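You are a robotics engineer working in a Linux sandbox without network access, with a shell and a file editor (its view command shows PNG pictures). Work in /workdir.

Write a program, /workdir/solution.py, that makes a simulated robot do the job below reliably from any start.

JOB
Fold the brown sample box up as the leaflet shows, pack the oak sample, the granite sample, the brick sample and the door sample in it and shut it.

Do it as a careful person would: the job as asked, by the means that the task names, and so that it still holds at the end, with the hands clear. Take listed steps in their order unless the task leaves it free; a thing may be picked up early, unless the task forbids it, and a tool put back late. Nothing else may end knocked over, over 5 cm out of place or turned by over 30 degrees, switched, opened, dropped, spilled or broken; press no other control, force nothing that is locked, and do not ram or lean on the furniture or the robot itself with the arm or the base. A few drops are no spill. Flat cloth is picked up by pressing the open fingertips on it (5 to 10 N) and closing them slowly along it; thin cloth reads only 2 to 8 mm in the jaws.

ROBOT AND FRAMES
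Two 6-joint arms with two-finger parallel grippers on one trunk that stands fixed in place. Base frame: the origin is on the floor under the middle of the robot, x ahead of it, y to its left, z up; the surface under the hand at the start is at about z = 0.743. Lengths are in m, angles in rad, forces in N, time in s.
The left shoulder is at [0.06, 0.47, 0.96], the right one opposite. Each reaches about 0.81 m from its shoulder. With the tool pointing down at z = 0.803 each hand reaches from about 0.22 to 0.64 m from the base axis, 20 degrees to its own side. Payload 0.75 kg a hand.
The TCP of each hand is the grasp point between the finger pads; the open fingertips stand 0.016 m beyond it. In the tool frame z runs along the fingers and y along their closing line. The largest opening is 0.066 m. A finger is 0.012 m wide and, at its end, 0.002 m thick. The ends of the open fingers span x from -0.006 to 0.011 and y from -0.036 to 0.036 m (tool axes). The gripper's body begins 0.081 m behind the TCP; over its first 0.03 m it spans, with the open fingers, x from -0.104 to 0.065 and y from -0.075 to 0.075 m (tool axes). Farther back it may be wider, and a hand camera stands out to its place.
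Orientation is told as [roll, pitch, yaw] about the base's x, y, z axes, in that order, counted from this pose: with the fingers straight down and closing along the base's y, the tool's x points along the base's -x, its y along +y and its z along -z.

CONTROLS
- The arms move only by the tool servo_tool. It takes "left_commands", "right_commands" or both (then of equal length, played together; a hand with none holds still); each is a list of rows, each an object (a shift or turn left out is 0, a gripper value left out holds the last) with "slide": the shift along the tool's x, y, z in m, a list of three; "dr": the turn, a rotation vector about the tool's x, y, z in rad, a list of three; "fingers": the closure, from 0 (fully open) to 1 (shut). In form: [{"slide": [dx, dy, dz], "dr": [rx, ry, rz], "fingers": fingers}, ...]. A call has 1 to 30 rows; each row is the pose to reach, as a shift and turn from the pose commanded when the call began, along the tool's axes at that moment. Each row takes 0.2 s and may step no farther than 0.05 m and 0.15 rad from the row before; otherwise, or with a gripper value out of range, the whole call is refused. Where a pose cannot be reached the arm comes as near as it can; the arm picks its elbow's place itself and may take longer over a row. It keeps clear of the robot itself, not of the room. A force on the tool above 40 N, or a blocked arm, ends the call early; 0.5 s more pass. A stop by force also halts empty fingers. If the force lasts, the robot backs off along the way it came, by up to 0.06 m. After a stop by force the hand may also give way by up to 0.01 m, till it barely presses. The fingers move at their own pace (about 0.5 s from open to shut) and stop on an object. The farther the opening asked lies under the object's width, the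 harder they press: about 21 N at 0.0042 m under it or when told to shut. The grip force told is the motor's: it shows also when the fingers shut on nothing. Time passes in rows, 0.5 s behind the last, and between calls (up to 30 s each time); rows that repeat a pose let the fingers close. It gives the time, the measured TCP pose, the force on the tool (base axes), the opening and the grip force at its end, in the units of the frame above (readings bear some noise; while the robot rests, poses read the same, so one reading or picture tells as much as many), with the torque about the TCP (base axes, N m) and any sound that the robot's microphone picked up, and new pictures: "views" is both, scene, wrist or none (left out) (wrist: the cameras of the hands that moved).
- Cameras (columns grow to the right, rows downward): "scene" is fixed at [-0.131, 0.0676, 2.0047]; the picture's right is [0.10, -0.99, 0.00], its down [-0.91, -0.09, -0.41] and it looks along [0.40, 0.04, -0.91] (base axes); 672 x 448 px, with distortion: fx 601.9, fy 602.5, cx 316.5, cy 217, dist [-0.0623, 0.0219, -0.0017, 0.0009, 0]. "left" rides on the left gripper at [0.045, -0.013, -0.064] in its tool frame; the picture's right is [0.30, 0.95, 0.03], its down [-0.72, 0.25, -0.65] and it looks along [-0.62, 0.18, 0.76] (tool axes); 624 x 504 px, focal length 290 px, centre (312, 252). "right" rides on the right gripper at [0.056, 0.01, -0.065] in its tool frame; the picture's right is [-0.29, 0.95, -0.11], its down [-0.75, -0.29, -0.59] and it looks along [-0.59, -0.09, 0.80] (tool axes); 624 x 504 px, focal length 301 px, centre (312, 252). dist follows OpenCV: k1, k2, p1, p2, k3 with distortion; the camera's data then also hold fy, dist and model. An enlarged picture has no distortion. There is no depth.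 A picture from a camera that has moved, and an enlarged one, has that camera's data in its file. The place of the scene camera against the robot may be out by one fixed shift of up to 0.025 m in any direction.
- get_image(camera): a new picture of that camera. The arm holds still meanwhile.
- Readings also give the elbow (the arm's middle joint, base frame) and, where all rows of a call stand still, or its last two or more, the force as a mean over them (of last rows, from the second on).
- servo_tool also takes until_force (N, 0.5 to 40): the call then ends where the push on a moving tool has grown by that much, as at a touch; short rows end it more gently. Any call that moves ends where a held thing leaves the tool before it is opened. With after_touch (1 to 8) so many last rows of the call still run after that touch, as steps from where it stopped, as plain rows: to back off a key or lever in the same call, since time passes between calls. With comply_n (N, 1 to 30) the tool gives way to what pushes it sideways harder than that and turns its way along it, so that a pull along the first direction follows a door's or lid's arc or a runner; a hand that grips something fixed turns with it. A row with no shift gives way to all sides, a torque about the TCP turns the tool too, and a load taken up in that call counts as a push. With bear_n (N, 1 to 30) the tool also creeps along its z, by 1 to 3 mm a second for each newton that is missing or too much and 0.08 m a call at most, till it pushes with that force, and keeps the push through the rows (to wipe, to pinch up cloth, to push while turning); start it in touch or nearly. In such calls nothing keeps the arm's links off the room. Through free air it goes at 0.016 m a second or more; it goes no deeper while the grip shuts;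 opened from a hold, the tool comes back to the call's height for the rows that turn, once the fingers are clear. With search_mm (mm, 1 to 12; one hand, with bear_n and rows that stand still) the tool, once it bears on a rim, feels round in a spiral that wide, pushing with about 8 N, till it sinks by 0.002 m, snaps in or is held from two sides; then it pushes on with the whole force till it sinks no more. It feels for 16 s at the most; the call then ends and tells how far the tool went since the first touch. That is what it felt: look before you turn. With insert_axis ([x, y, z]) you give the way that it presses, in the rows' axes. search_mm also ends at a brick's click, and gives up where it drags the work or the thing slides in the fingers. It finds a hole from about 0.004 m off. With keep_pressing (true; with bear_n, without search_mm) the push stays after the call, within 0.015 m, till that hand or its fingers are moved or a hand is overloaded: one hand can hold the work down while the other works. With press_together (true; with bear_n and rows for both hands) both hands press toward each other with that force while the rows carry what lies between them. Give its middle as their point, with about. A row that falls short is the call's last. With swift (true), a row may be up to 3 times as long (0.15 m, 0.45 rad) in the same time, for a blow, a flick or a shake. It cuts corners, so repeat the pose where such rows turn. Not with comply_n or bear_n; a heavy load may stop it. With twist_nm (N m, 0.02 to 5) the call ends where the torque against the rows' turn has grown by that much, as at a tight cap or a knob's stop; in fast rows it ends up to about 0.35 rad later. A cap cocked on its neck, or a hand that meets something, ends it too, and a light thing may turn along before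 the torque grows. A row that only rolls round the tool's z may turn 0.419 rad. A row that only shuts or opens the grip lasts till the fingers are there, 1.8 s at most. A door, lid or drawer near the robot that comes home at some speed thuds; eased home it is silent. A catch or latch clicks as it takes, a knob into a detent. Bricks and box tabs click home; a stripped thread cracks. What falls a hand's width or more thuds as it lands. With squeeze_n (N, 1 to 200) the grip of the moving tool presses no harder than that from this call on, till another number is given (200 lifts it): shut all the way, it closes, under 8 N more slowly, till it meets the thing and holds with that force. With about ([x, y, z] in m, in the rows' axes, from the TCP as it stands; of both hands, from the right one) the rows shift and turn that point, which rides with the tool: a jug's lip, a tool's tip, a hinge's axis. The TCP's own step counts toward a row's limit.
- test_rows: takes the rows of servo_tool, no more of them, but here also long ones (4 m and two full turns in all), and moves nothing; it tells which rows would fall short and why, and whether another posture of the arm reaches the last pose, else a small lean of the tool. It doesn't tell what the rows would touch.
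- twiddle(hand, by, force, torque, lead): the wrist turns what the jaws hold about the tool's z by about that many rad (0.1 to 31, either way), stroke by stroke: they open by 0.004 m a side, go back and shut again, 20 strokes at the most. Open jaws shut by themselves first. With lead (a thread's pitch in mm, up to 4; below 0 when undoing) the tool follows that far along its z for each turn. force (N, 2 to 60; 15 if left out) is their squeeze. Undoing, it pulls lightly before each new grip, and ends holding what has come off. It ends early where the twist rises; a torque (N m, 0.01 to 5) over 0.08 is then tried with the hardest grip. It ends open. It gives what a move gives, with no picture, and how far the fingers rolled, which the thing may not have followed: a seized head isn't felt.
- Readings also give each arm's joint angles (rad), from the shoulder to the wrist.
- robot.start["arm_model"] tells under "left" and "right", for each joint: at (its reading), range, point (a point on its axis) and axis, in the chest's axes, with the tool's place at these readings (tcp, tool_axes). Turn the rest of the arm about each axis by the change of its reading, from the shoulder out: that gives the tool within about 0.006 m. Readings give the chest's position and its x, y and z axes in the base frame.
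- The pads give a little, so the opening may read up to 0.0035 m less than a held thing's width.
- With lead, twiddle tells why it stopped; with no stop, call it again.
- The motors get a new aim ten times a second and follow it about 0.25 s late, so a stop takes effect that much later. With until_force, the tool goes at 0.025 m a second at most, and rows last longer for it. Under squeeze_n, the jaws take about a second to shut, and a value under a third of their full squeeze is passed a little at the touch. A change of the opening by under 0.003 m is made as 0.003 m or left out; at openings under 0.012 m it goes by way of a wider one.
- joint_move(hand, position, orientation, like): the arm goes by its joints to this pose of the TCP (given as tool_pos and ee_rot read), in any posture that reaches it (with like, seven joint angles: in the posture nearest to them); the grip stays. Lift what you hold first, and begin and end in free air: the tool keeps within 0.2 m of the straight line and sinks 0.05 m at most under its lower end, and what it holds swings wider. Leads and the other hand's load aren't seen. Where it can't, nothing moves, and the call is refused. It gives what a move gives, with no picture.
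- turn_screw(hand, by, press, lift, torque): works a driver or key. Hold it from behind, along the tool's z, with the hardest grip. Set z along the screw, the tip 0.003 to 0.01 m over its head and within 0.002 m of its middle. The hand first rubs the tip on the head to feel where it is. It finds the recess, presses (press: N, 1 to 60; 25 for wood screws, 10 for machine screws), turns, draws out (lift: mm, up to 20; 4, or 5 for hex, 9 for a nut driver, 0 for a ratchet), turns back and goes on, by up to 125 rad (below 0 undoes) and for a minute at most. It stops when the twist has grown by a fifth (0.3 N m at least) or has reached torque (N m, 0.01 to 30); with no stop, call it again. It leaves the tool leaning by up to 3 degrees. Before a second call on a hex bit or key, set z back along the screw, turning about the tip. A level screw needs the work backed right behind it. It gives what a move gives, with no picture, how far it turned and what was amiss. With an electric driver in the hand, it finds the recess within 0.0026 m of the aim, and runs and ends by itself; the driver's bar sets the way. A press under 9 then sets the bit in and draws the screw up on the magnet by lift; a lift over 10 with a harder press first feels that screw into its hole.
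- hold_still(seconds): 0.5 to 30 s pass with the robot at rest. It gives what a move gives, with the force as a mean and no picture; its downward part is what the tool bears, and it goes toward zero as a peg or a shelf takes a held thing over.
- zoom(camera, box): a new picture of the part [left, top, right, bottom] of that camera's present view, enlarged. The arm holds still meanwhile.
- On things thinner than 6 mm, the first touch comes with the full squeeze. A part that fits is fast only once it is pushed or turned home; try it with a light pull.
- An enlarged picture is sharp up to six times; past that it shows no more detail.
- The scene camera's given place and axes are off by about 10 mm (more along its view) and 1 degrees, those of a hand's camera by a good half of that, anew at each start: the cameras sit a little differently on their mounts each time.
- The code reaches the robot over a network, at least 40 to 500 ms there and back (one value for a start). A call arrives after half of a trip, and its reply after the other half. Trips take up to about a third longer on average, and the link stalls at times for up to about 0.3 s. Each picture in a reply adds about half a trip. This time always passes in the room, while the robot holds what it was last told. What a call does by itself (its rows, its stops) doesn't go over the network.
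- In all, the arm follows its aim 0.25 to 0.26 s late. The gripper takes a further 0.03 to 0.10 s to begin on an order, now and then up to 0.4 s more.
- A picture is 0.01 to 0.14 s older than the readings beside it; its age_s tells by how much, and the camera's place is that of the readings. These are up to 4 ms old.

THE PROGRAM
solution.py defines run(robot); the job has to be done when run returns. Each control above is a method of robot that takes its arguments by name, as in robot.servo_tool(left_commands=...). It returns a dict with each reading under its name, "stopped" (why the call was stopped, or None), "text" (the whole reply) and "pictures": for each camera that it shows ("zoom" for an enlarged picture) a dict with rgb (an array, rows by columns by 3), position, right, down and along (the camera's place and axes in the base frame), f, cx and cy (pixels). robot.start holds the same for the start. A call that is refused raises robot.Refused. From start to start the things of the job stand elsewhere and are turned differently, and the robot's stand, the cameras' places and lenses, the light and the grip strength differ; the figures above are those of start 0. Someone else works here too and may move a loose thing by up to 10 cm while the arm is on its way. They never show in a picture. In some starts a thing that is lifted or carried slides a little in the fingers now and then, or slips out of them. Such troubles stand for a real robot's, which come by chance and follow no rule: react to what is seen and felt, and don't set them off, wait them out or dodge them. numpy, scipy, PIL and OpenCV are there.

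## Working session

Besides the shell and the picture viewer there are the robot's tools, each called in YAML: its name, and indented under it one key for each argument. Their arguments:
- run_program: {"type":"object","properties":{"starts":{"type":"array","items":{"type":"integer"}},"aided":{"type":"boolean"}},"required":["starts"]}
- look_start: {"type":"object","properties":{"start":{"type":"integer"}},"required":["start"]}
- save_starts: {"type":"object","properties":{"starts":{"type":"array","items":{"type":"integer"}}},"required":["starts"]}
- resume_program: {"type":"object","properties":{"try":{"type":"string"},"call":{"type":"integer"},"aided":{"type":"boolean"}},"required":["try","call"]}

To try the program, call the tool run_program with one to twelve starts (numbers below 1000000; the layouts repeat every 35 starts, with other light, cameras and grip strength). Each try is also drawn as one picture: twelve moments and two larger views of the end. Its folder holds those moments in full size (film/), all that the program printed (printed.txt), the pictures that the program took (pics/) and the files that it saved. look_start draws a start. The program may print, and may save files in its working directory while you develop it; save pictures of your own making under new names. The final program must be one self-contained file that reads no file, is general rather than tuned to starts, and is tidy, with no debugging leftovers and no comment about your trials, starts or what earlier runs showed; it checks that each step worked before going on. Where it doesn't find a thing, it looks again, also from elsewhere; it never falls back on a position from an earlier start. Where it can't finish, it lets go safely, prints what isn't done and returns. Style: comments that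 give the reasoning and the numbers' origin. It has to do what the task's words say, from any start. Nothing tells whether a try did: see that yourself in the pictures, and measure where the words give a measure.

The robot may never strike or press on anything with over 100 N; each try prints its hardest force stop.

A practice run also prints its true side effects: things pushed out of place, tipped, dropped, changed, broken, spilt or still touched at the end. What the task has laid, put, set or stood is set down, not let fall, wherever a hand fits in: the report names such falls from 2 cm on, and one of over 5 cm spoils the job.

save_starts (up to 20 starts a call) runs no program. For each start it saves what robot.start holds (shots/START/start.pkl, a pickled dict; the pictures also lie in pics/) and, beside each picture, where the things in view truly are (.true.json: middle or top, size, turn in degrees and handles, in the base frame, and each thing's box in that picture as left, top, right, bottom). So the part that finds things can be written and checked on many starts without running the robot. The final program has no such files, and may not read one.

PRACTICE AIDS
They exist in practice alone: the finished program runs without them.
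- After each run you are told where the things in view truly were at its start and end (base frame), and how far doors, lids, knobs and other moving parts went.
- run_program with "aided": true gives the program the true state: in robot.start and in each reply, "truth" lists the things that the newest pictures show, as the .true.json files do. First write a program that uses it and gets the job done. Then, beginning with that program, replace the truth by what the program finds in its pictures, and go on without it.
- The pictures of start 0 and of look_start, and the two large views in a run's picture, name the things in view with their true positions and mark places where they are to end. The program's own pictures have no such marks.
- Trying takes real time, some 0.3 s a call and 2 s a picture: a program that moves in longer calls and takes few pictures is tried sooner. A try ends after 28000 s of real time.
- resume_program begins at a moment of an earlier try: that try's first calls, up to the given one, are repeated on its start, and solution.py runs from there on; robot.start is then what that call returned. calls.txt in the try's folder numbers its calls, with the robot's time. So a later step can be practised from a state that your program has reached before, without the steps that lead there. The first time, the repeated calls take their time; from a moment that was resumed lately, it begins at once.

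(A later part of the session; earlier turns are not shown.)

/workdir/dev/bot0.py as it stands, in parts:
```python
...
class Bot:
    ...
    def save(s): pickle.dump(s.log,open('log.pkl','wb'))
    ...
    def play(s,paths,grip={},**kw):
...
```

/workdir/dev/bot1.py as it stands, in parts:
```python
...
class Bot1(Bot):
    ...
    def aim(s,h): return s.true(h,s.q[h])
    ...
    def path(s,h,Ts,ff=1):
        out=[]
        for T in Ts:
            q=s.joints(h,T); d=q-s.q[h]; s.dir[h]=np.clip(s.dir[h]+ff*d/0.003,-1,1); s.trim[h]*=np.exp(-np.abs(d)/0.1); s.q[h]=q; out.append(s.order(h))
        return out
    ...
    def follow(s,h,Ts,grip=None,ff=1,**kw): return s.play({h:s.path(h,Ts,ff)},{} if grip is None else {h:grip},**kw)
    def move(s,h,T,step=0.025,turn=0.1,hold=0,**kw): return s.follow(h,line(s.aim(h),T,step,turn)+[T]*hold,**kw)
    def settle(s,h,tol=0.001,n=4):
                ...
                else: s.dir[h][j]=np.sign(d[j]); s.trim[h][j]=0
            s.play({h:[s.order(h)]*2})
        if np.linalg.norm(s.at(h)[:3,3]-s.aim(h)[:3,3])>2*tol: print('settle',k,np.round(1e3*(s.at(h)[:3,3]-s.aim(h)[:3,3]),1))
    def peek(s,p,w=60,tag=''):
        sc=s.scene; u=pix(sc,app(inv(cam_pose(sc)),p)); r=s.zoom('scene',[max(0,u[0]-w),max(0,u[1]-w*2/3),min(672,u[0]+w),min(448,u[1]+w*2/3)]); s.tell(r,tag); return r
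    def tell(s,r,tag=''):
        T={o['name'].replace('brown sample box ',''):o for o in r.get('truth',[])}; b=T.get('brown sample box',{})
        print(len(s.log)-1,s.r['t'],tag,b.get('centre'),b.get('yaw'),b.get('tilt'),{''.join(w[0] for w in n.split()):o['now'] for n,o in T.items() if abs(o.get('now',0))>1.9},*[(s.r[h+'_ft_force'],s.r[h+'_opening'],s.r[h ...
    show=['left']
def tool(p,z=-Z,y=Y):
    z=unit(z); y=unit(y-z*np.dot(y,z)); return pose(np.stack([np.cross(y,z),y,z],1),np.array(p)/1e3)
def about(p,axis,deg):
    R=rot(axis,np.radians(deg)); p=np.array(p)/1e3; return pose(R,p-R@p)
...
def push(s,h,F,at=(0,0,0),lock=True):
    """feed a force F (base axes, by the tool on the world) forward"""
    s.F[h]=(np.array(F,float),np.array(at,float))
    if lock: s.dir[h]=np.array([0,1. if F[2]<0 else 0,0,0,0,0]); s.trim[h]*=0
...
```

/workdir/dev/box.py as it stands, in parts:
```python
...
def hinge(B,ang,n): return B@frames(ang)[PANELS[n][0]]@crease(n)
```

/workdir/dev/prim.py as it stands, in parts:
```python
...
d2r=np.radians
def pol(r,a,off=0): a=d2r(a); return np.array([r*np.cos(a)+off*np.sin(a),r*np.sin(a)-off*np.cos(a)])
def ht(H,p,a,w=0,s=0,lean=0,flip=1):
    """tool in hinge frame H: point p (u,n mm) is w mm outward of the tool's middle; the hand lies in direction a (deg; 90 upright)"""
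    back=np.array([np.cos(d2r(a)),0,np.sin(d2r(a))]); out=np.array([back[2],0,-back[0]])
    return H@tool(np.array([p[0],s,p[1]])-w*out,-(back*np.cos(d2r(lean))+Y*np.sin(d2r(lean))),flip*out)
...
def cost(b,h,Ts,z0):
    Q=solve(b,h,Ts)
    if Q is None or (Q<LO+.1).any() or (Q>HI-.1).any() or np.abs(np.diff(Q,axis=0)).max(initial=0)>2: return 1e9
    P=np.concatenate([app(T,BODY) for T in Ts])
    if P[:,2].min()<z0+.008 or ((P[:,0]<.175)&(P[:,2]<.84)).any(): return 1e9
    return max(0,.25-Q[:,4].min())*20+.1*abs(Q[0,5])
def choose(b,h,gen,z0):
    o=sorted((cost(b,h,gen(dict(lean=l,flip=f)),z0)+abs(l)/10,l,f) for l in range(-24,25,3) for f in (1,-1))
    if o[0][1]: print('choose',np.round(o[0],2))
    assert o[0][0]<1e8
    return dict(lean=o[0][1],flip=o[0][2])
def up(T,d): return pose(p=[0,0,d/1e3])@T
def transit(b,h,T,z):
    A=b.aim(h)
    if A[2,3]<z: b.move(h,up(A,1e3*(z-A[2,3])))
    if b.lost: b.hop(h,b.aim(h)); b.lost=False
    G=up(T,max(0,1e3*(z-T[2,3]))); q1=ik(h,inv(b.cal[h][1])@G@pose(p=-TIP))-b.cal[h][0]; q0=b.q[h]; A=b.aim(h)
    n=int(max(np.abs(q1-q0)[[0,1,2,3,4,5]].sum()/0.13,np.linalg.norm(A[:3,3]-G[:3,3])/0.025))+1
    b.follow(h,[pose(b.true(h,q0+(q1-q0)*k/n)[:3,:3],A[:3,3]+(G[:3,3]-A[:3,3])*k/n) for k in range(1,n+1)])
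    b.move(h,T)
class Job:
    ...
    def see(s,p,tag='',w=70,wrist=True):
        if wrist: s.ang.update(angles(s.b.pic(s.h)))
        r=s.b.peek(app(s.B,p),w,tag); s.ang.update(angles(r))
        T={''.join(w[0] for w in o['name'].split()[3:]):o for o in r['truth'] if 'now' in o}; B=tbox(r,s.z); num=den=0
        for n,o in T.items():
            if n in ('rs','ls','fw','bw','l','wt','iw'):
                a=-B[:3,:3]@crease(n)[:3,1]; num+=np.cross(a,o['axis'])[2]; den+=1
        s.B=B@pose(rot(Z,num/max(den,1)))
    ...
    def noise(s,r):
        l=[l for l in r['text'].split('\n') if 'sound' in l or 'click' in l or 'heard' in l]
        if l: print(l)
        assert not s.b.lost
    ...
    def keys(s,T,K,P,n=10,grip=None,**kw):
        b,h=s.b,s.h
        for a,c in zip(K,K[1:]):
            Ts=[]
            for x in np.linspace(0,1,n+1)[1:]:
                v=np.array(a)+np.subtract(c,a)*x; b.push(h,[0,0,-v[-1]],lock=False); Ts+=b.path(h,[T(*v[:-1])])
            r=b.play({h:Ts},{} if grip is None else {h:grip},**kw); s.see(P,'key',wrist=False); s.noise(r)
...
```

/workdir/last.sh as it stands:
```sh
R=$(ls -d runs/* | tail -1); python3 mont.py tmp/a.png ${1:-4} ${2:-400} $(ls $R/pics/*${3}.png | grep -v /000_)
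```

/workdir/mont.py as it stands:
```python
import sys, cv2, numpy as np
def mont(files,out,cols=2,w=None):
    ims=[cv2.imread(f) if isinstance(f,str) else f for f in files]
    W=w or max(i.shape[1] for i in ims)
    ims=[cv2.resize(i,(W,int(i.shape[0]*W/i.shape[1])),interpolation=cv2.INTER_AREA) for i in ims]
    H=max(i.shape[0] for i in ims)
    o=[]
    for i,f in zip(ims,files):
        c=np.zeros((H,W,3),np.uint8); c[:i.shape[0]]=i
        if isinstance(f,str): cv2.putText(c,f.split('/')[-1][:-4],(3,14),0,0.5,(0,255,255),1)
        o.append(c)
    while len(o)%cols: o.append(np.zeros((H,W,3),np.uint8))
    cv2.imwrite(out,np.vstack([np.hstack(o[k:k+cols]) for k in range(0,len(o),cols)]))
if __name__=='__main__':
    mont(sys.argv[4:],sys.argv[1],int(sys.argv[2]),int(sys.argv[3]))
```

View /workdir/tmp/a.png

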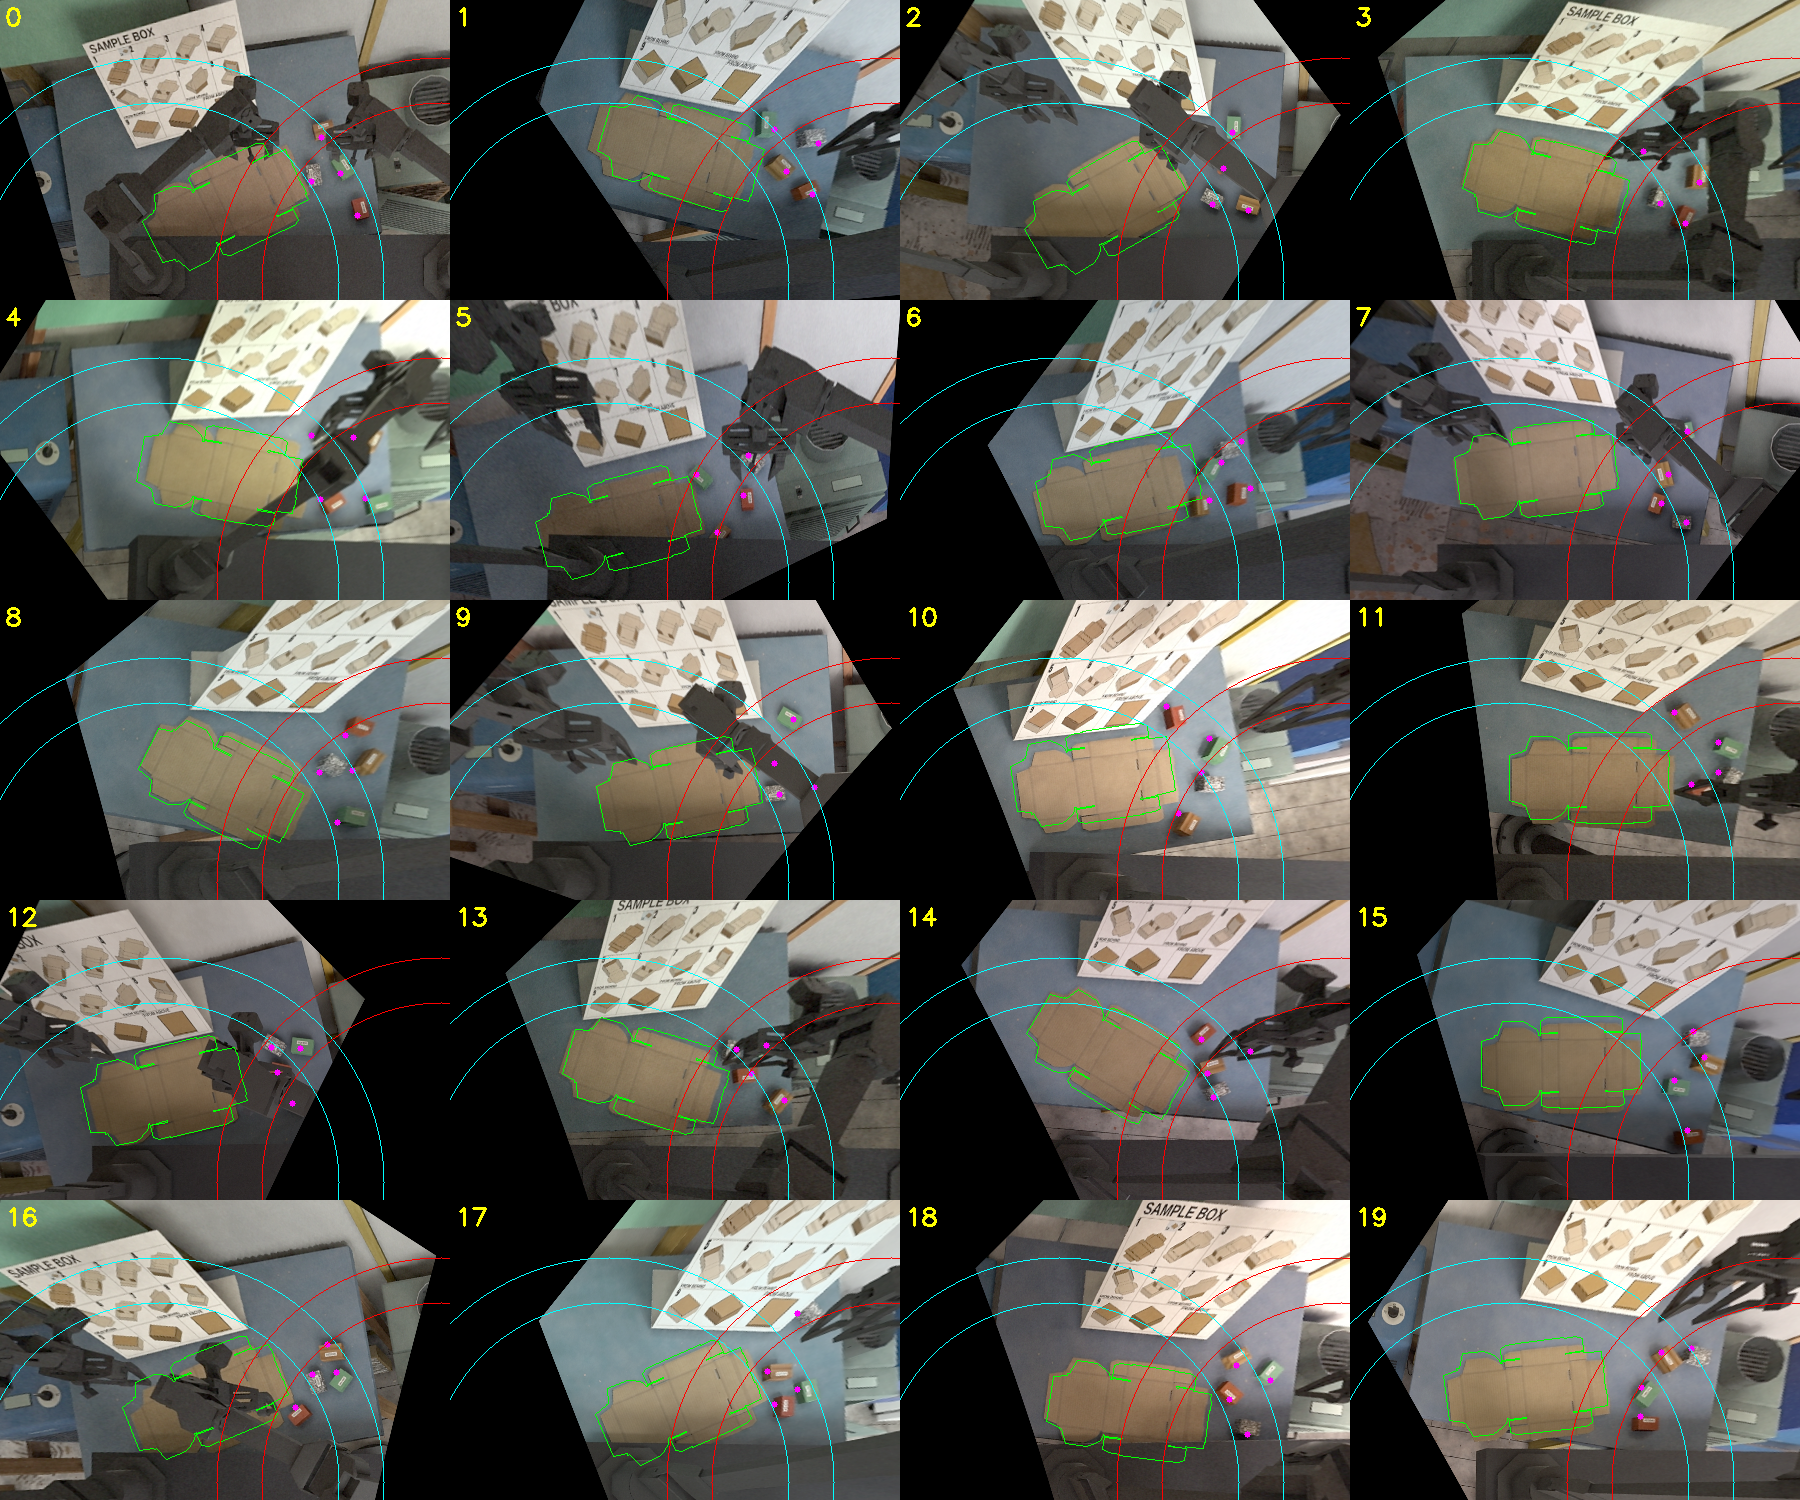

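```bash
cd /workdir && sed -n 170,182p runs/035_start11/calls.txt | cut -c1-100; cat >> dev/prim.py <<'EOF'
    def tip2(s,side='ls',a0=108,a1=46,fz=16):
        b,h=s.b,s.h; H=hinge(s.B,s.ang,side); C=hinge(s.B,s.ang,'fw'); th=s.ang[side]; P=(inv(s.B)@C)[:3,3]+[0,0,.04]
        sv=(inv(C)@H)[1,3]
        def T(t,a,d,f):
            c,sn=np.cos(d2r(t)),np.sin(d2r(t)); pin=np.array([-16*c+41*sn+d,16*sn+41*c]); back=np.array([np.cos(d2r(a)),0,np.sin(d2r(a))])
            return C@tool(np.array([pin[0],sv,pin[1]])-13*back,-back,f*Y)
        K=[(0,a0,0,0),(20,a0-35,15,3),(45,a0-55,30,fz),(70,a1,35,fz),(92,a1,35,8),(92,a1,35,8),(92,a1,35,8),(50,a1+42,35,0),(0,a1+92,35,0)]
        c={f:cost(b,h,[T(*k[:3],f) for k in K],s.z) for f in (1,-1)}; f=min(c,key=c.get); print(c)
        A=about(H[:3,3]*1e3,H[:3,1],90-th)@T(0,a0,0,f)
        b.follow(h,[b.aim(h)],grip=.6); transit(b,h,up(A,40),s.z+.09); b.move(h,A,step=.008); b.settle(h,.0015); b.follow(h,[A]*3,grip=1,squeeze_n=200); b.move(h,T(0,a0,0,f))
        s.keys(lambda *v:T(*v,f),K,P,n=8); b.follow(h,[b.aim(h)]*2,grip=.6); b.move(h,up(b.aim(h),60)); s.see(P,'rest',130)
EOF
cat > solution.py <<'EOF'
import sys; sys.path.insert(0,'/workdir/dev')
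from prim import *
def run(robot):
    j=Job(robot); b,h=j.b,j.h
    try:
        j.tip2()
    finally: j.b.save()
EOF
```

```text
170 288.9 s servo_tool
171 290.4 s servo_tool
172 292.6 s servo_tool
173 293.8 s servo_tool
174 294.9 s servo_tool
175 295.0 s get_image
176 295.2 s zoom
177 296.3 s servo_tool
178 297.1 s servo_tool
179 302.4 s servo_tool
180 303.2 s servo_tool
181 304.8 s servo_tool
182 306.2 s servo_tool
```

resume_program:
  try: "035_start11"
  call: 176
  aided: true

```text
start 11: the program ran to its end; ended at 333 s after 30 calls; force stops 0; side effects: none; picture: runs/036_start11/film.png
truly, at the start (base frame, m): brown sample box middle [0.407, 0.134, 0.733], turned 0.0 degrees; oak sample middle [0.626, -0.083, 0.742], turned 39.0 degrees; brown sample box inside top [0.407, 0.135, 0.734], turned 0.0 degrees; granite sample middle [0.425, -0.229, 0.742], turned -29.0 degrees; brick sample middle [0.386, -0.139, 0.741], turned -52.0 degrees; door sample middle [0.524, -0.229, 0.74], turned -112.0 degrees; brown sample box back wall middle [0.406, 0.243, 0.733], turned to -0.0 degrees (shut 90.0, open 0.0); brown sample box left side middle [0.282, 0.133, 0.733], turned to 0.0 degrees (shut 90.0, open 0.0); brown sample box left back ear middle [0.282, 0.241, 0.733], turned to 0.0 degrees (shut 90.0, open 0.0); brown sample box front wall middle [0.407, 0.024, 0.733], turned to -0.0 degrees (shut 90.0, open 0.0); brown sample box right side middle [0.531, 0.134, 0.733], turned to 0.0 degrees (shut 90.0, open 0.0); brown sample box right back ear middle [0.53, 0.241, 0.733], turned to 0.0 degrees (shut 90.0, open 0.0); brown sample box wall top middle [0.407, -0.007, 0.733], turned to -0.0 degrees (shut 90.0, open 0.0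); brown sample box left front ear middle [0.283, 0.026, 0.733], turned to -0.0 degrees (shut 90.0, open 0.0); brown sample box lid middle [0.406, 0.347, 0.733], turned to 0.0 degrees (shut 90.0, open 0.0); brown sample box right front ear middle [0.531, 0.026, 0.733], turned to -0.0 degrees (shut 90.0, open 0.0)
truly, at the end (base frame, m): brown sample box middle [0.394, 0.391, 0.733], turned 0.0 degrees; oak sample middle [0.626, -0.083, 0.742], turned 39.0 degrees; brown sample box inside top [0.394, 0.392, 0.734], turned 0.0 degrees; granite sample middle [0.425, -0.229, 0.742], turned -29.0 degrees; brick sample middle [0.386, -0.139, 0.741], turned -52.0 degrees; door sample middle [0.524, -0.229, 0.74], turned -112.0 degrees; brown sample box right front ear middle [0.466, 0.31, 0.765], turned to 86.3 degrees (shut 90.0, open 0.0); brown sample box left front ear middle [0.32, 0.311, 0.766], turned to 87.1 degrees (shut 90.0, open 0.0); brown sample box front wall middle [0.394, 0.281, 0.733], turned to 0.0 degrees (shut 90.0, open 0.0); brown sample box wall top middle [0.393, 0.25, 0.733], turned to -0.1 degrees (shut 90.0, open 0.0); brown sample box inner wall middle [0.393, 0.22, 0.733], turned to 0.1 degrees (shut 90.0, open 0.0); brown sample box right side middle [0.496, 0.39, 0.76], turned to 79.8 degrees (shut 90.0, open 0.0); brown sample box left side middle [0.292, 0.391, 0.76], turned to 78.0 degrees (shut 90.0, open 0.0); brown sample box back wall middle [0.395, 0.5, 0.733], turned to 0.0 degrees (shut 90.0, open 0.0); brown sample box right back ear middle [0.497, 0.498, 0.76], turned to -1.2 degrees (shut 90.0, open 0.0); brown sample box left back ear middle [0.289, 0.499, 0.759], turned to -8.2 degrees (shut 90.0, open 0.0)
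truly, parts that move: brown sample box back wall turns from 90 (shut) to 0 (open) degrees: -0 at the start, -0.2 to -0 on the way, 0 at the end; brown sample box left side turns from 90 (shut) to 0 (open) degrees: 0 at the start, 0 to 78 on the way, 78 at the end; brown sample box left back ear turns from 90 (shut) to 0 (open) degrees: 0 at the start, -8.2 to 0 on the way, -8.2 at the end; brown sample box front wall turns from 90 (shut) to 0 (open) degrees: -0 at the start, -0 to -0 on the way, 0 at the end; brown sample box right side turns from 90 (shut) to 0 (open) degrees: 0 at the start, 0 to 79.8 on the way, 79.8 at the end; brown sample box right back ear turns from 90 (shut) to 0 (open) degrees: 0 at the start, -1.2 to 0 on the way, -1.2 at the end; brown sample box wall top turns from 90 (shut) to 0 (open) degrees: -0 at the start, -0.1 to 0.1 on the way, -0.1 at the end; brown sample box left front ear turns from 90 (shut) to 0 (open) degrees: -0 at the start, -0 to 87.3 on the way, 87.1 at the end
3 296.2 start [0.396, 0.397, 0.733] 0.0 0 {'ls': 78.0, 'lfe': 87.1, 'lbe': -8.2, 'rfe': 86.4, 'rs': 79.8, 'llw': 86.8} ([0.2, 0.3, -3.1], 0.0328, 0.1)
{1: np.float64(0.18291845386326494), -1: np.float64(0.1305379920013982)}
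12 312.8 key [0.396, 0.397, 0.733] 0.0 0 {'lfe': 87.1, 'rfe': 86.4, 'ls': 78.0, 'rs': 79.8, 'lbe': -8.2} ([-3.4, 2.4, 1.6], 0.0, 26.0)
14 315.4 key [0.396, 0.397, 0.733] 0.0 0 {'lfe': 87.1, 'rfe': 86.4, 'ls': 78.0, 'rs': 79.8, 'lbe': -8.2} ([-2.9, 2.8, 1.8], 0.0, 26.0)
16 317.9 key [0.396, 0.396, 0.733] 0.0 0 {'rfe': 86.4, 'lfe': 87.1, 'rs': 79.8, 'ls': 78.0, 'lbe': -8.2} ([-4.1, 6.3, 7.3], 0.0, 25.5)
18 320.4 key [0.396, 0.395, 0.733] 0.0 0 {'rfe': 86.4, 'lfe': 87.1, 'rs': 79.8, 'ls': 78.0, 'lbe': -8.2} ([-2.0, 11.6, 20.0], 0.0, 26.0)
20 322.8 key [0.396, 0.395, 0.733] 0.0 0 {'rfe': 86.4, 'lfe': 87.1, 'rs': 79.8, 'ls': 78.0, 'lbe': -8.2} ([-2.4, 11.0, 19.6], 0.0, 26.1)
22 325.2 key [0.396, 0.395, 0.733] 0.0 0 {'rfe': 86.4, 'lfe': 87.1, 'rs': 79.8, 'ls': 78.0, 'lbe': -8.2} ([-3.8, 11.5, 20.5], 0.0, 25.0)
24 327.7 key [0.394, 0.391, 0.733] 0.0 0 {'rfe': 86.3, 'lfe': 87.1, 'rs': 79.8, 'ls': 78.0, 'lbe': -8.2} ([4.4, -2.5, -2.6], 0.0, 26.1)
26 330.3 key [0.394, 0.391, 0.733] 0.0 0 {'rfe': 86.3, 'lfe': 87.1, 'rs': 79.8, 'ls': 78.0, 'lbe': -8.2} ([-0.3, -0.4, 0.5], 0.0, 25.8)
30 332.9 rest [0.394, 0.391, 0.733] 0.0 0 {'rfe': 86.3, 'lfe': 87.1, 'rs': 79.8, 'ls': 78.0, 'lbe': -8.2} ([3.6, -0.5, -2.4], 0.0261, 0.0)
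```

```bash
cd /workdir && sh last.sh 4 380
```

```text
(no output)
```

View /workdir/tmp/a.png

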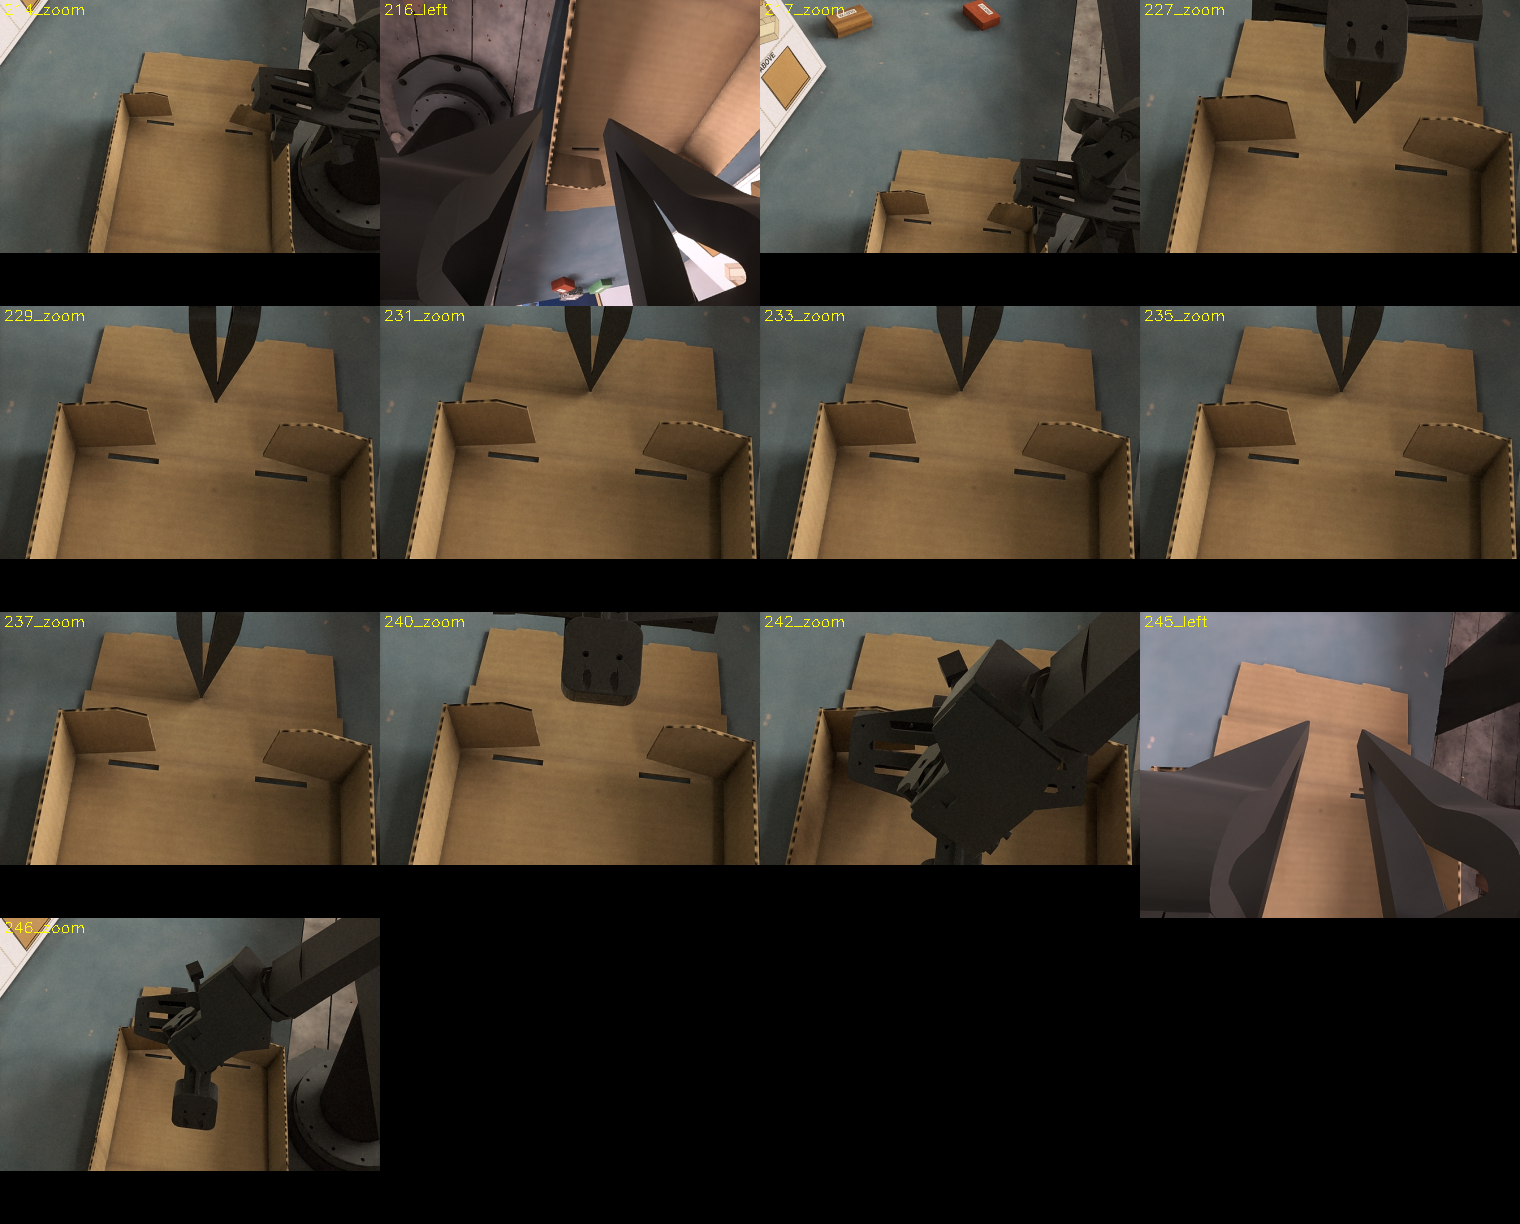

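```bash
cd /workdir && sed -i 's/sv=(inv(C)@H)\[1,3\]$/sv=(inv(C)@H)[1,3]*1e3/' dev/prim.py
```

```text
(no output)
```

resume_program:
  try: "035_start11"
  call: 176
  aided: true

```text
start 11: the program ran to its end; ended at 330 s after 30 calls; force stops 0; side effects: none; picture: runs/037_start11/film.png
truly, at the start (base frame, m): brown sample box middle [0.407, 0.134, 0.733], turned 0.0 degrees; oak sample middle [0.626, -0.083, 0.742], turned 39.0 degrees; brown sample box inside top [0.407, 0.135, 0.734], turned 0.0 degrees; granite sample middle [0.425, -0.229, 0.742], turned -29.0 degrees; brick sample middle [0.386, -0.139, 0.741], turned -52.0 degrees; door sample middle [0.524, -0.229, 0.74], turned -112.0 degrees; brown sample box back wall middle [0.406, 0.243, 0.733], turned to -0.0 degrees (shut 90.0, open 0.0); brown sample box left side middle [0.282, 0.133, 0.733], turned to 0.0 degrees (shut 90.0, open 0.0); brown sample box left back ear middle [0.282, 0.241, 0.733], turned to 0.0 degrees (shut 90.0, open 0.0); brown sample box front wall middle [0.407, 0.024, 0.733], turned to -0.0 degrees (shut 90.0, open 0.0); brown sample box right side middle [0.531, 0.134, 0.733], turned to 0.0 degrees (shut 90.0, open 0.0); brown sample box right back ear middle [0.53, 0.241, 0.733], turned to 0.0 degrees (shut 90.0, open 0.0); brown sample box wall top middle [0.407, -0.007, 0.733], turned to -0.0 degrees (shut 90.0, open 0.0); brown sample box left front ear middle [0.283, 0.026, 0.733], turned to -0.0 degrees (shut 90.0, open 0.0); brown sample box lid middle [0.406, 0.347, 0.733], turned to 0.0 degrees (shut 90.0, open 0.0); brown sample box right front ear middle [0.531, 0.026, 0.733], turned to -0.0 degrees (shut 90.0, open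 0.0)
truly, at the end (base frame, m): brown sample box middle [0.397, 0.363, 0.733], turned 1.0 degrees; oak sample middle [0.626, -0.083, 0.742], turned 39.0 degrees; brown sample box inside top [0.397, 0.364, 0.734], turned 1.0 degrees; granite sample middle [0.425, -0.229, 0.742], turned -29.0 degrees; brick sample middle [0.386, -0.139, 0.741], turned -52.0 degrees; door sample middle [0.524, -0.229, 0.74], turned -112.0 degrees; brown sample box left front ear middle [0.328, 0.282, 0.763], turned to 86.4 degrees (shut 90.0, open 0.0); brown sample box left side middle [0.298, 0.361, 0.76], turned to 85.1 degrees (shut 90.0, open 0.0); brown sample box wall top middle [0.398, 0.243, 0.777], turned to 1.2 degrees (shut 90.0, open 0.0); brown sample box inner wall middle [0.398, 0.224, 0.801], turned to 0.5 degrees (shut 90.0, open 0.0); brown sample box front wall middle [0.398, 0.263, 0.754], turned to 49.3 degrees (shut 90.0, open 0.0); brown sample box left back ear middle [0.292, 0.469, 0.76], turned to -8.2 degrees (shut 90.0, open 0.0); brown sample box right front ear middle [0.47, 0.283, 0.765], turned to 85.3 degrees (shut 90.0, open 0.0); brown sample box back wall middle [0.395, 0.472, 0.733], turned to -0.0 degrees (shut 90.0, open 0.0); brown sample box right side middle [0.498, 0.364, 0.76], turned to 79.3 degrees (shut 90.0, open 0.0); brown sample box right back ear middle [0.498, 0.471, 0.76], turned to -1.2 degrees (shut 90.0, open 0.0)
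truly, parts that move: brown sample box back wall turns from 90 (shut) to 0 (open) degrees: -0 at the start, -2 to 0.1 on the way, -0 at the end; brown sample box left side turns from 90 (shut) to 0 (open) degrees: 0 at the start, 0 to 90 on the way, 85.1 at the end; brown sample box left back ear turns from 90 (shut) to 0 (open) degrees: 0 at the start, -8.2 to 0 on the way, -8.2 at the end; brown sample box front wall turns from 90 (shut) to 0 (open) degrees: -0 at the start, -0 to 91.1 on the way, 49.3 at the end; brown sample box right side turns from 90 (shut) to 0 (open) degrees: 0 at the start, 0 to 79.8 on the way, 79.3 at the end; brown sample box right back ear turns from 90 (shut) to 0 (open) degrees: 0 at the start, -1.2 to 0 on the way, -1.2 at the end; brown sample box wall top turns from 90 (shut) to 0 (open) degrees: -0 at the start, -0 to 2 on the way, 1.2 at the end; brown sample box left front ear turns from 90 (shut) to 0 (open) degrees: -0 at the start, -0 to 104.9 on the way, 86.4 at the end
3 296.2 start [0.396, 0.397, 0.733] 0.0 0 {'ls': 78.0, 'lfe': 87.1, 'lbe': -8.2, 'rfe': 86.4, 'rs': 79.8, 'llw': 86.8} ([0.3, 0.3, -3.3], 0.0328, 0.1)
{1: 1000000000.0, -1: 1000000000.0}
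12 309.9 key [0.394, 0.382, 0.781] 2.0 35 {'lfe': 86.4, 'ls': 89.2, 'fw': 32.0, 'wt': 2.0, 'rfe': 85.8, 'lbe': -8.2, 'bw': -2.0, 'rs': 79.7} ([-1.9, 2.5, 3.7], 0.0017, 32.7)
14 312.3 key [0.397, 0.343, 0.802] 1.0 58 {'lfe': 87.8, 'ls': 90.0, 'fw': 58.1, 'rfe': 85.4, 'lbe': -8.2, 'bw': -2.0, 'rs': 79.7} ([-3.3, 9.7, 17.2], 0.002, 33.3)
16 314.8 key [0.399, 0.3, 0.814] 4.0 85 {'lfe': 89.0, 'ls': 86.6, 'fw': 85.0, 'lbe': -8.2, 'rfe': 88.4, 'rs': 79.4} ([-3.1, 8.4, 13.2], 0.0017, 33.1)
18 317.2 key [0.4, 0.29, 0.814] 5.0 91 {'lfe': 104.9, 'ls': 86.0, 'fw': 91.1, 'lbe': -8.2, 'rfe': 94.3, 'rs': 79.3} ([-6.1, 13.1, 28.0], 0.0017, 33.0)
20 319.6 key [0.4, 0.29, 0.814] 5.0 91 {'lfe': 104.9, 'ls': 85.9, 'fw': 91.1, 'lbe': -8.2, 'rfe': 94.3, 'rs': 79.3} ([-5.5, 13.5, 28.6], 0.0017, 32.7)
22 322.0 key [0.4, 0.29, 0.814] 5.0 91 {'lfe': 104.7, 'ls': 85.9, 'fw': 91.1, 'lbe': -8.2, 'rfe': 94.3, 'rs': 79.3} ([-7.2, 12.0, 28.9], 0.0017, 33.0)
24 324.5 key [0.394, 0.331, 0.798] 2.0 53 {'lfe': 86.5, 'ls': 88.7, 'fw': 53.0, 'lbe': -8.2, 'rfe': 85.3, 'rs': 79.3} ([3.3, -2.3, -2.6], 0.0017, 33.1)
26 326.9 key [0.396, 0.363, 0.737] 0.0 3 {'lfe': 87.0, 'ls': 89.7, 'fw': 49.4, 'lbe': -8.2, 'rfe': 85.3, 'rs': 79.3} ([0.8, 0.3, 1.0], 0.0017, 33.4)
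30 329.5 rest [0.397, 0.363, 0.733] 1.0 0 {'lfe': 86.4, 'ls': 85.1, 'fw': 49.3, 'lbe': -8.2, 'rfe': 85.3, 'rs': 79.3} ([3.1, -0.4, -3.1], 0.0267, 0.1)
```

```bash
cd /workdir && cat >> dev/prim.py <<'EOF'
    def front2(s):
        b,h=s.b,s.h; H=hinge(s.B,s.ang,'fw'); P=[0,-.09,.03]; f0=s.ang['fw']+s.ang.get('wt',0)/2
        O=lambda fw,ab,rho,a,w,d,side,k:ht(H,pol(62,fw)+pol(rho,ab,1.5)-[d,0],a,side*w/2,0,**k)
        k=choose(b,h,lambda k:[O(*v,1,k) for v in [(f0,f0,64,f0,3,0),(f0,f0,34,f0,3,0),(70,70,34,70,3,0),(92,100,34,100,3,0),(92,130,34,130,3,0),(92,152,34,152,3,0)]],s.z)
        b.follow(h,[b.aim(h)],grip=.6); transit(b,h,O(f0,f0,66,f0,3,0,1,k),s.z+.13); b.move(h,O(f0,f0,36,f0,3,0,1,k),step=.008); b.settle(h,.0015); b.follow(h,[b.aim(h)]*3,grip=1,squeeze_n=200)
        def go(K,side,shut=False):
            for a,c in zip(np.array(K),K[1:]):
                Ts=[];g=[]
                for x in np.linspace(0,1,11)[1:]:
                    v=a+(c-a)*x; b.push(h,[0,0,-v[6]],lock=False); Ts+=b.path(h,[O(*v[:6],side,k)]); g.append(1 if shut else 1-v[4]/66)
                r=b.play({h:Ts},{h:g}); s.see(P,'%s'%(c,),wrist=False); s.noise(r)
        go([(f0,f0,36,f0,3,0,0),(92,100,36,100,3,-20,1),(92,152,36,152,3,-20,2)],1,True)
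        go([(92,152,36,152,3,-20,2),(92,165,36,145,28,-12,4),(92,176,36,80,30,-4,5),(92,176,36,80,0,10,5)],1)
        go([(92,176,36,80,0,10,5),(92,176,36,104,0,15,5),(92,176,36,104,52,35,5),(92,200,36,92,48,40,6),(92,225,36,90,32,40,5),(90,255,38,90,18,40,5),(90,268,42,90,9,40,5)],-1)
        r=b.follow(h,[b.aim(h)]*4,grip=1); s.see(P,'pinched'); s.noise(r)
        b.push(h,[0,0,-22],lock=False); r=b.follow(h,[up(b.aim(h),-4)]*6,vmax=.007); s.see(P,'pressed'); s.noise(r); b.push(h,[0,0,0],lock=False); b.follow(h,[up(b.aim(h),4)],vmax=.01)
        b.follow(h,[b.aim(h)]*3,grip=.6); s.see(P,'open'); b.move(h,up(b.aim(h),70)); s.see(P,'rest')
EOF
sed -i 's/j.tip2()/j.front2()/' solution.py
python3 - <<'EOF'
import re
s=open('/workdir/dev/bot1.py').read()
a=s.index("        print(len(s.log)-1,s.r['t'],tag"); b=s.index("    show=['left']")
s=s[:a]+'''        A={''.join(w[0] for w in n.split()):o['now'] for n,o in T.items() if 'now' in o}; L=s.__dict__.setdefault('last',{}); D={n:a for n,a in sorted(A.items()) if abs(a-L.get(n,0))>1.5}; L.update(D)
        print(len(s.log)-1,tag,*np.int32(np.array(b.get('centre',[0]))*1e3),'y%s t%s'%(b.get('yaw'),b.get('tilt')),*['%s=%.0f'%x for x in D.items()],*['F%.0f,%.0f,%.0f o%.1f g%.0f'%(*s.r[h+'_ft_force'],s.r[h+'_opening']*1e3,s.r[h+'_grasp_force']) for h in s.show])
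'''+s[b:]
open('/workdir/dev/bot1.py','w').write(s)
EOF
tail -1 runs/037_start11/calls.txt
```

```text
206 329.9 s zoom
```

resume_program:
  try: "037_start11"
  call: 206
  aided: true

```text
start 11: the program ran to its end; ended at 395 s after 47 calls; force stops 0; side effects: sample box front is still touched; sample box inner is still touched; picture: runs/038_start11/film.png
truly, at the start (base frame, m): brown sample box middle [0.407, 0.134, 0.733], turned 0.0 degrees; oak sample middle [0.626, -0.083, 0.742], turned 39.0 degrees; brown sample box inside top [0.407, 0.135, 0.734], turned 0.0 degrees; granite sample middle [0.425, -0.229, 0.742], turned -29.0 degrees; brick sample middle [0.386, -0.139, 0.741], turned -52.0 degrees; door sample middle [0.524, -0.229, 0.74], turned -112.0 degrees; brown sample box back wall middle [0.406, 0.243, 0.733], turned to -0.0 degrees (shut 90.0, open 0.0); brown sample box left side middle [0.282, 0.133, 0.733], turned to 0.0 degrees (shut 90.0, open 0.0); brown sample box left back ear middle [0.282, 0.241, 0.733], turned to 0.0 degrees (shut 90.0, open 0.0); brown sample box front wall middle [0.407, 0.024, 0.733], turned to -0.0 degrees (shut 90.0, open 0.0); brown sample box right side middle [0.531, 0.134, 0.733], turned to 0.0 degrees (shut 90.0, open 0.0); brown sample box right back ear middle [0.53, 0.241, 0.733], turned to 0.0 degrees (shut 90.0, open 0.0); brown sample box wall top middle [0.407, -0.007, 0.733], turned to -0.0 degrees (shut 90.0, open 0.0); brown sample box left front ear middle [0.283, 0.026, 0.733], turned to -0.0 degrees (shut 90.0, open 0.0); brown sample box lid middle [0.406, 0.347, 0.733], turned to 0.0 degrees (shut 90.0, open 0.0); brown sample box right front ear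 middle [0.531, 0.026, 0.733], turned to -0.0 degrees (shut 90.0, open 0.0)
truly, at the end (base frame, m): brown sample box middle [0.397, 0.382, 0.789], turned 1.0 degrees; oak sample middle [0.626, -0.083, 0.742], turned 39.0 degrees; brown sample box inside top [0.397, 0.384, 0.79], turned 1.0 degrees; granite sample middle [0.425, -0.229, 0.742], turned -29.0 degrees; brick sample middle [0.386, -0.139, 0.741], turned -52.0 degrees; door sample middle [0.524, -0.229, 0.74], turned -112.0 degrees; brown sample box inner wall middle [0.398, 0.326, 0.837], turned to 104.1 degrees (shut 90.0, open 0.0); brown sample box front wall middle [0.399, 0.307, 0.832], turned to 88.3 degrees (shut 90.0, open 0.0); brown sample box wall top middle [0.399, 0.314, 0.861], turned to 46.7 degrees (shut 90.0, open 0.0); brown sample box right front ear middle [0.467, 0.312, 0.832], turned to 89.4 degrees (shut 90.0, open 0.0); brown sample box left front ear middle [0.33, 0.31, 0.832], turned to 89.4 degrees (shut 90.0, open 0.0); brown sample box right side middle [0.495, 0.39, 0.816], turned to 87.6 degrees (shut 90.0, open 0.0); brown sample box left side middle [0.299, 0.386, 0.816], turned to 87.6 degrees (shut 90.0, open 0.0); brown sample box back wall middle [0.395, 0.49, 0.768], turned to 1.0 degrees (shut 90.0, open 0.0); brown sample box right back ear middle [0.493, 0.495, 0.795], turned to -1.2 degrees (shut 90.0, open 0.0); brown sample box left back ear middle [0.293, 0.491, 0.795], turned to -8.2 degrees (shut 90.0, open 0.0)
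truly, parts that move: brown sample box back wall turns from 90 (shut) to 0 (open) degrees: -0 at the start, -2 to 1 on the way, 1 at the end; brown sample box left side turns from 90 (shut) to 0 (open) degrees: 0 at the start, 0 to 90 on the way, 87.6 at the end; brown sample box left back ear turns from 90 (shut) to 0 (open) degrees: 0 at the start, -8.2 to 0 on the way, -8.2 at the end; brown sample box front wall turns from 90 (shut) to 0 (open) degrees: -0 at the start, -0 to 91.6 on the way, 88.3 at the end; brown sample box right side turns from 90 (shut) to 0 (open) degrees: 0 at the start, 0 to 87.9 on the way, 87.6 at the end; brown sample box right back ear turns from 90 (shut) to 0 (open) degrees: 0 at the start, -1.2 to 0 on the way, -1.2 at the end; brown sample box wall top turns from 90 (shut) to 0 (open) degrees: -0 at the start, -0 to 59.8 on the way, 46.7 at the end; brown sample box left front ear turns from 90 (shut) to 0 (open) degrees: -0 at the start, -0 to 105.1 on the way, 89.4 at the end
3 start 397 363 733 y1.0 t0 fw=49 lbe=-8 lfe=86 ls=85 rfe=85 rs=79 F2,-0,-3 o26.7 g0
13 (92, 100, 36, 100, 3, -20, 1) 399 357 733 y1.0 t0 fw=81 iw=9 lfe=88 rfe=87 wt=9 F5,-2,-1 o1.7 g32
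15 (92, 152, 36, 152, 3, -20, 2) 400 352 733 y0.0 t0 iw=20 wt=51 F-4,2,5 o1.7 g33
17 (92, 165, 36, 145, 28, -12, 4) 401 357 733 y1.0 t0 fw=91 iw=17 lfe=104 rfe=98 wt=43 F3,-2,2 o26.7 g3
19 (92, 176, 36, 80, 30, -4, 5) 399 361 733 y0.0 t0 iw=31 F-1,-1,8 o29.9 g0
21 (92, 176, 36, 80, 0, 10, 5) 399 373 733 y0.0 t0 iw=33 lfe=99 rs=82 wt=49 F-3,-0,7 o0.0 g26
23 (92, 176, 36, 104, 0, 15, 5) 396 379 733 y0.0 t0 iw=31 F5,-1,3 o0.0 g26
25 (92, 176, 36, 104, 52, 35, 5) 395 395 733 y0.0 t0 wt=54 F0,-0,0 o51.9 g0
27 (92, 200, 36, 92, 48, 40, 6) 395 394 733 y0.0 t0 iw=57 lfe=97 rfe=96 rs=84 wt=49 F-3,0,7 o48.4 g0
29 (92, 225, 36, 90, 32, 40, 5) 396 396 733 y0.0 t0 iw=82 lfe=93 rfe=93 wt=47 F-1,-3,8 o33.3 g8
31 (90, 255, 38, 90, 18, 40, 5) 396 397 733 y0.0 t0 fw=89 iw=109 lfe=90 rfe=90 rs=87 wt=52 F-6,2,15 o19.4 g9
(left the tool)
34 (90, 268, 42, 90, 9, 40, 5) 393 398 734 y1.0 t1 iw=121 ls=88 wt=58 F-1,2,1 o8.1 g30
37 pinched 394 398 734 y1.0 t1 F-1,1,1 o8.1 g30
40 pressed 394 398 733 y1.0 t0 F-2,-0,19 o8.1 g30
44 open 397 388 734 y1.0 t1 iw=107 wt=47 F-1,1,-4 o26.4 g1
47 rest 397 382 789 y1.0 t11 iw=104 F-0,-0,-4 o26.7 g1
```

```bash
cd /workdir && python3 - <<'EOF'
s=open('/workdir/dev/prim.py').read()
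a=s.index("    def front2(s):")
t=s[a:]
t=t.replace("b.move(h,O(f0,f0,36,f0,3,0,1,k)","b.move(h,O(f0,f0,14,f0,3,0,1,k)")
i=t.index("        go([(f0,f0,36"); j=t.index("        r=b.follow(h,[b.aim(h)]*4,grip=1)")
t=t[:i]+'''        go([(f0,f0,14,f0,3,0,0),(92,100,14,100,3,-20,1),(92,148,14,148,3,-10,6)],1,True)
        go([(92,148,14,148,3,-10,6),(92,168,14,140,32,0,12),(92,180,14,110,54,8,14),(92,180,14,78,54,14,14),(92,180,14,78,26,20,14)],1)
        go([(92,180,40,78,26,20,8),(92,184,40,104,26,25,5),(92,184,40,104,58,35,5),(92,200,40,92,52,40,6),(92,225,40,90,36,40,5),(90,255,40,90,19,40,5),(90,268,42,90,10,40,5)],-1)
'''+t[j:]
t=t.replace("pol(62,fw)+pol(rho,ab,1.5)","pol(55,fw)+pol(7,min(ab,170))+pol(rho,ab,1.5)").replace("b.follow(h,[b.aim(h)]*3,grip=.6); s.see(P,'open')","b.follow(h,[b.aim(h)]*3,grip=0); s.see(P,'open')")
open('/workdir/dev/prim.py','w').write(s[:a]+t)
EOF
```

```text
(no output)
```

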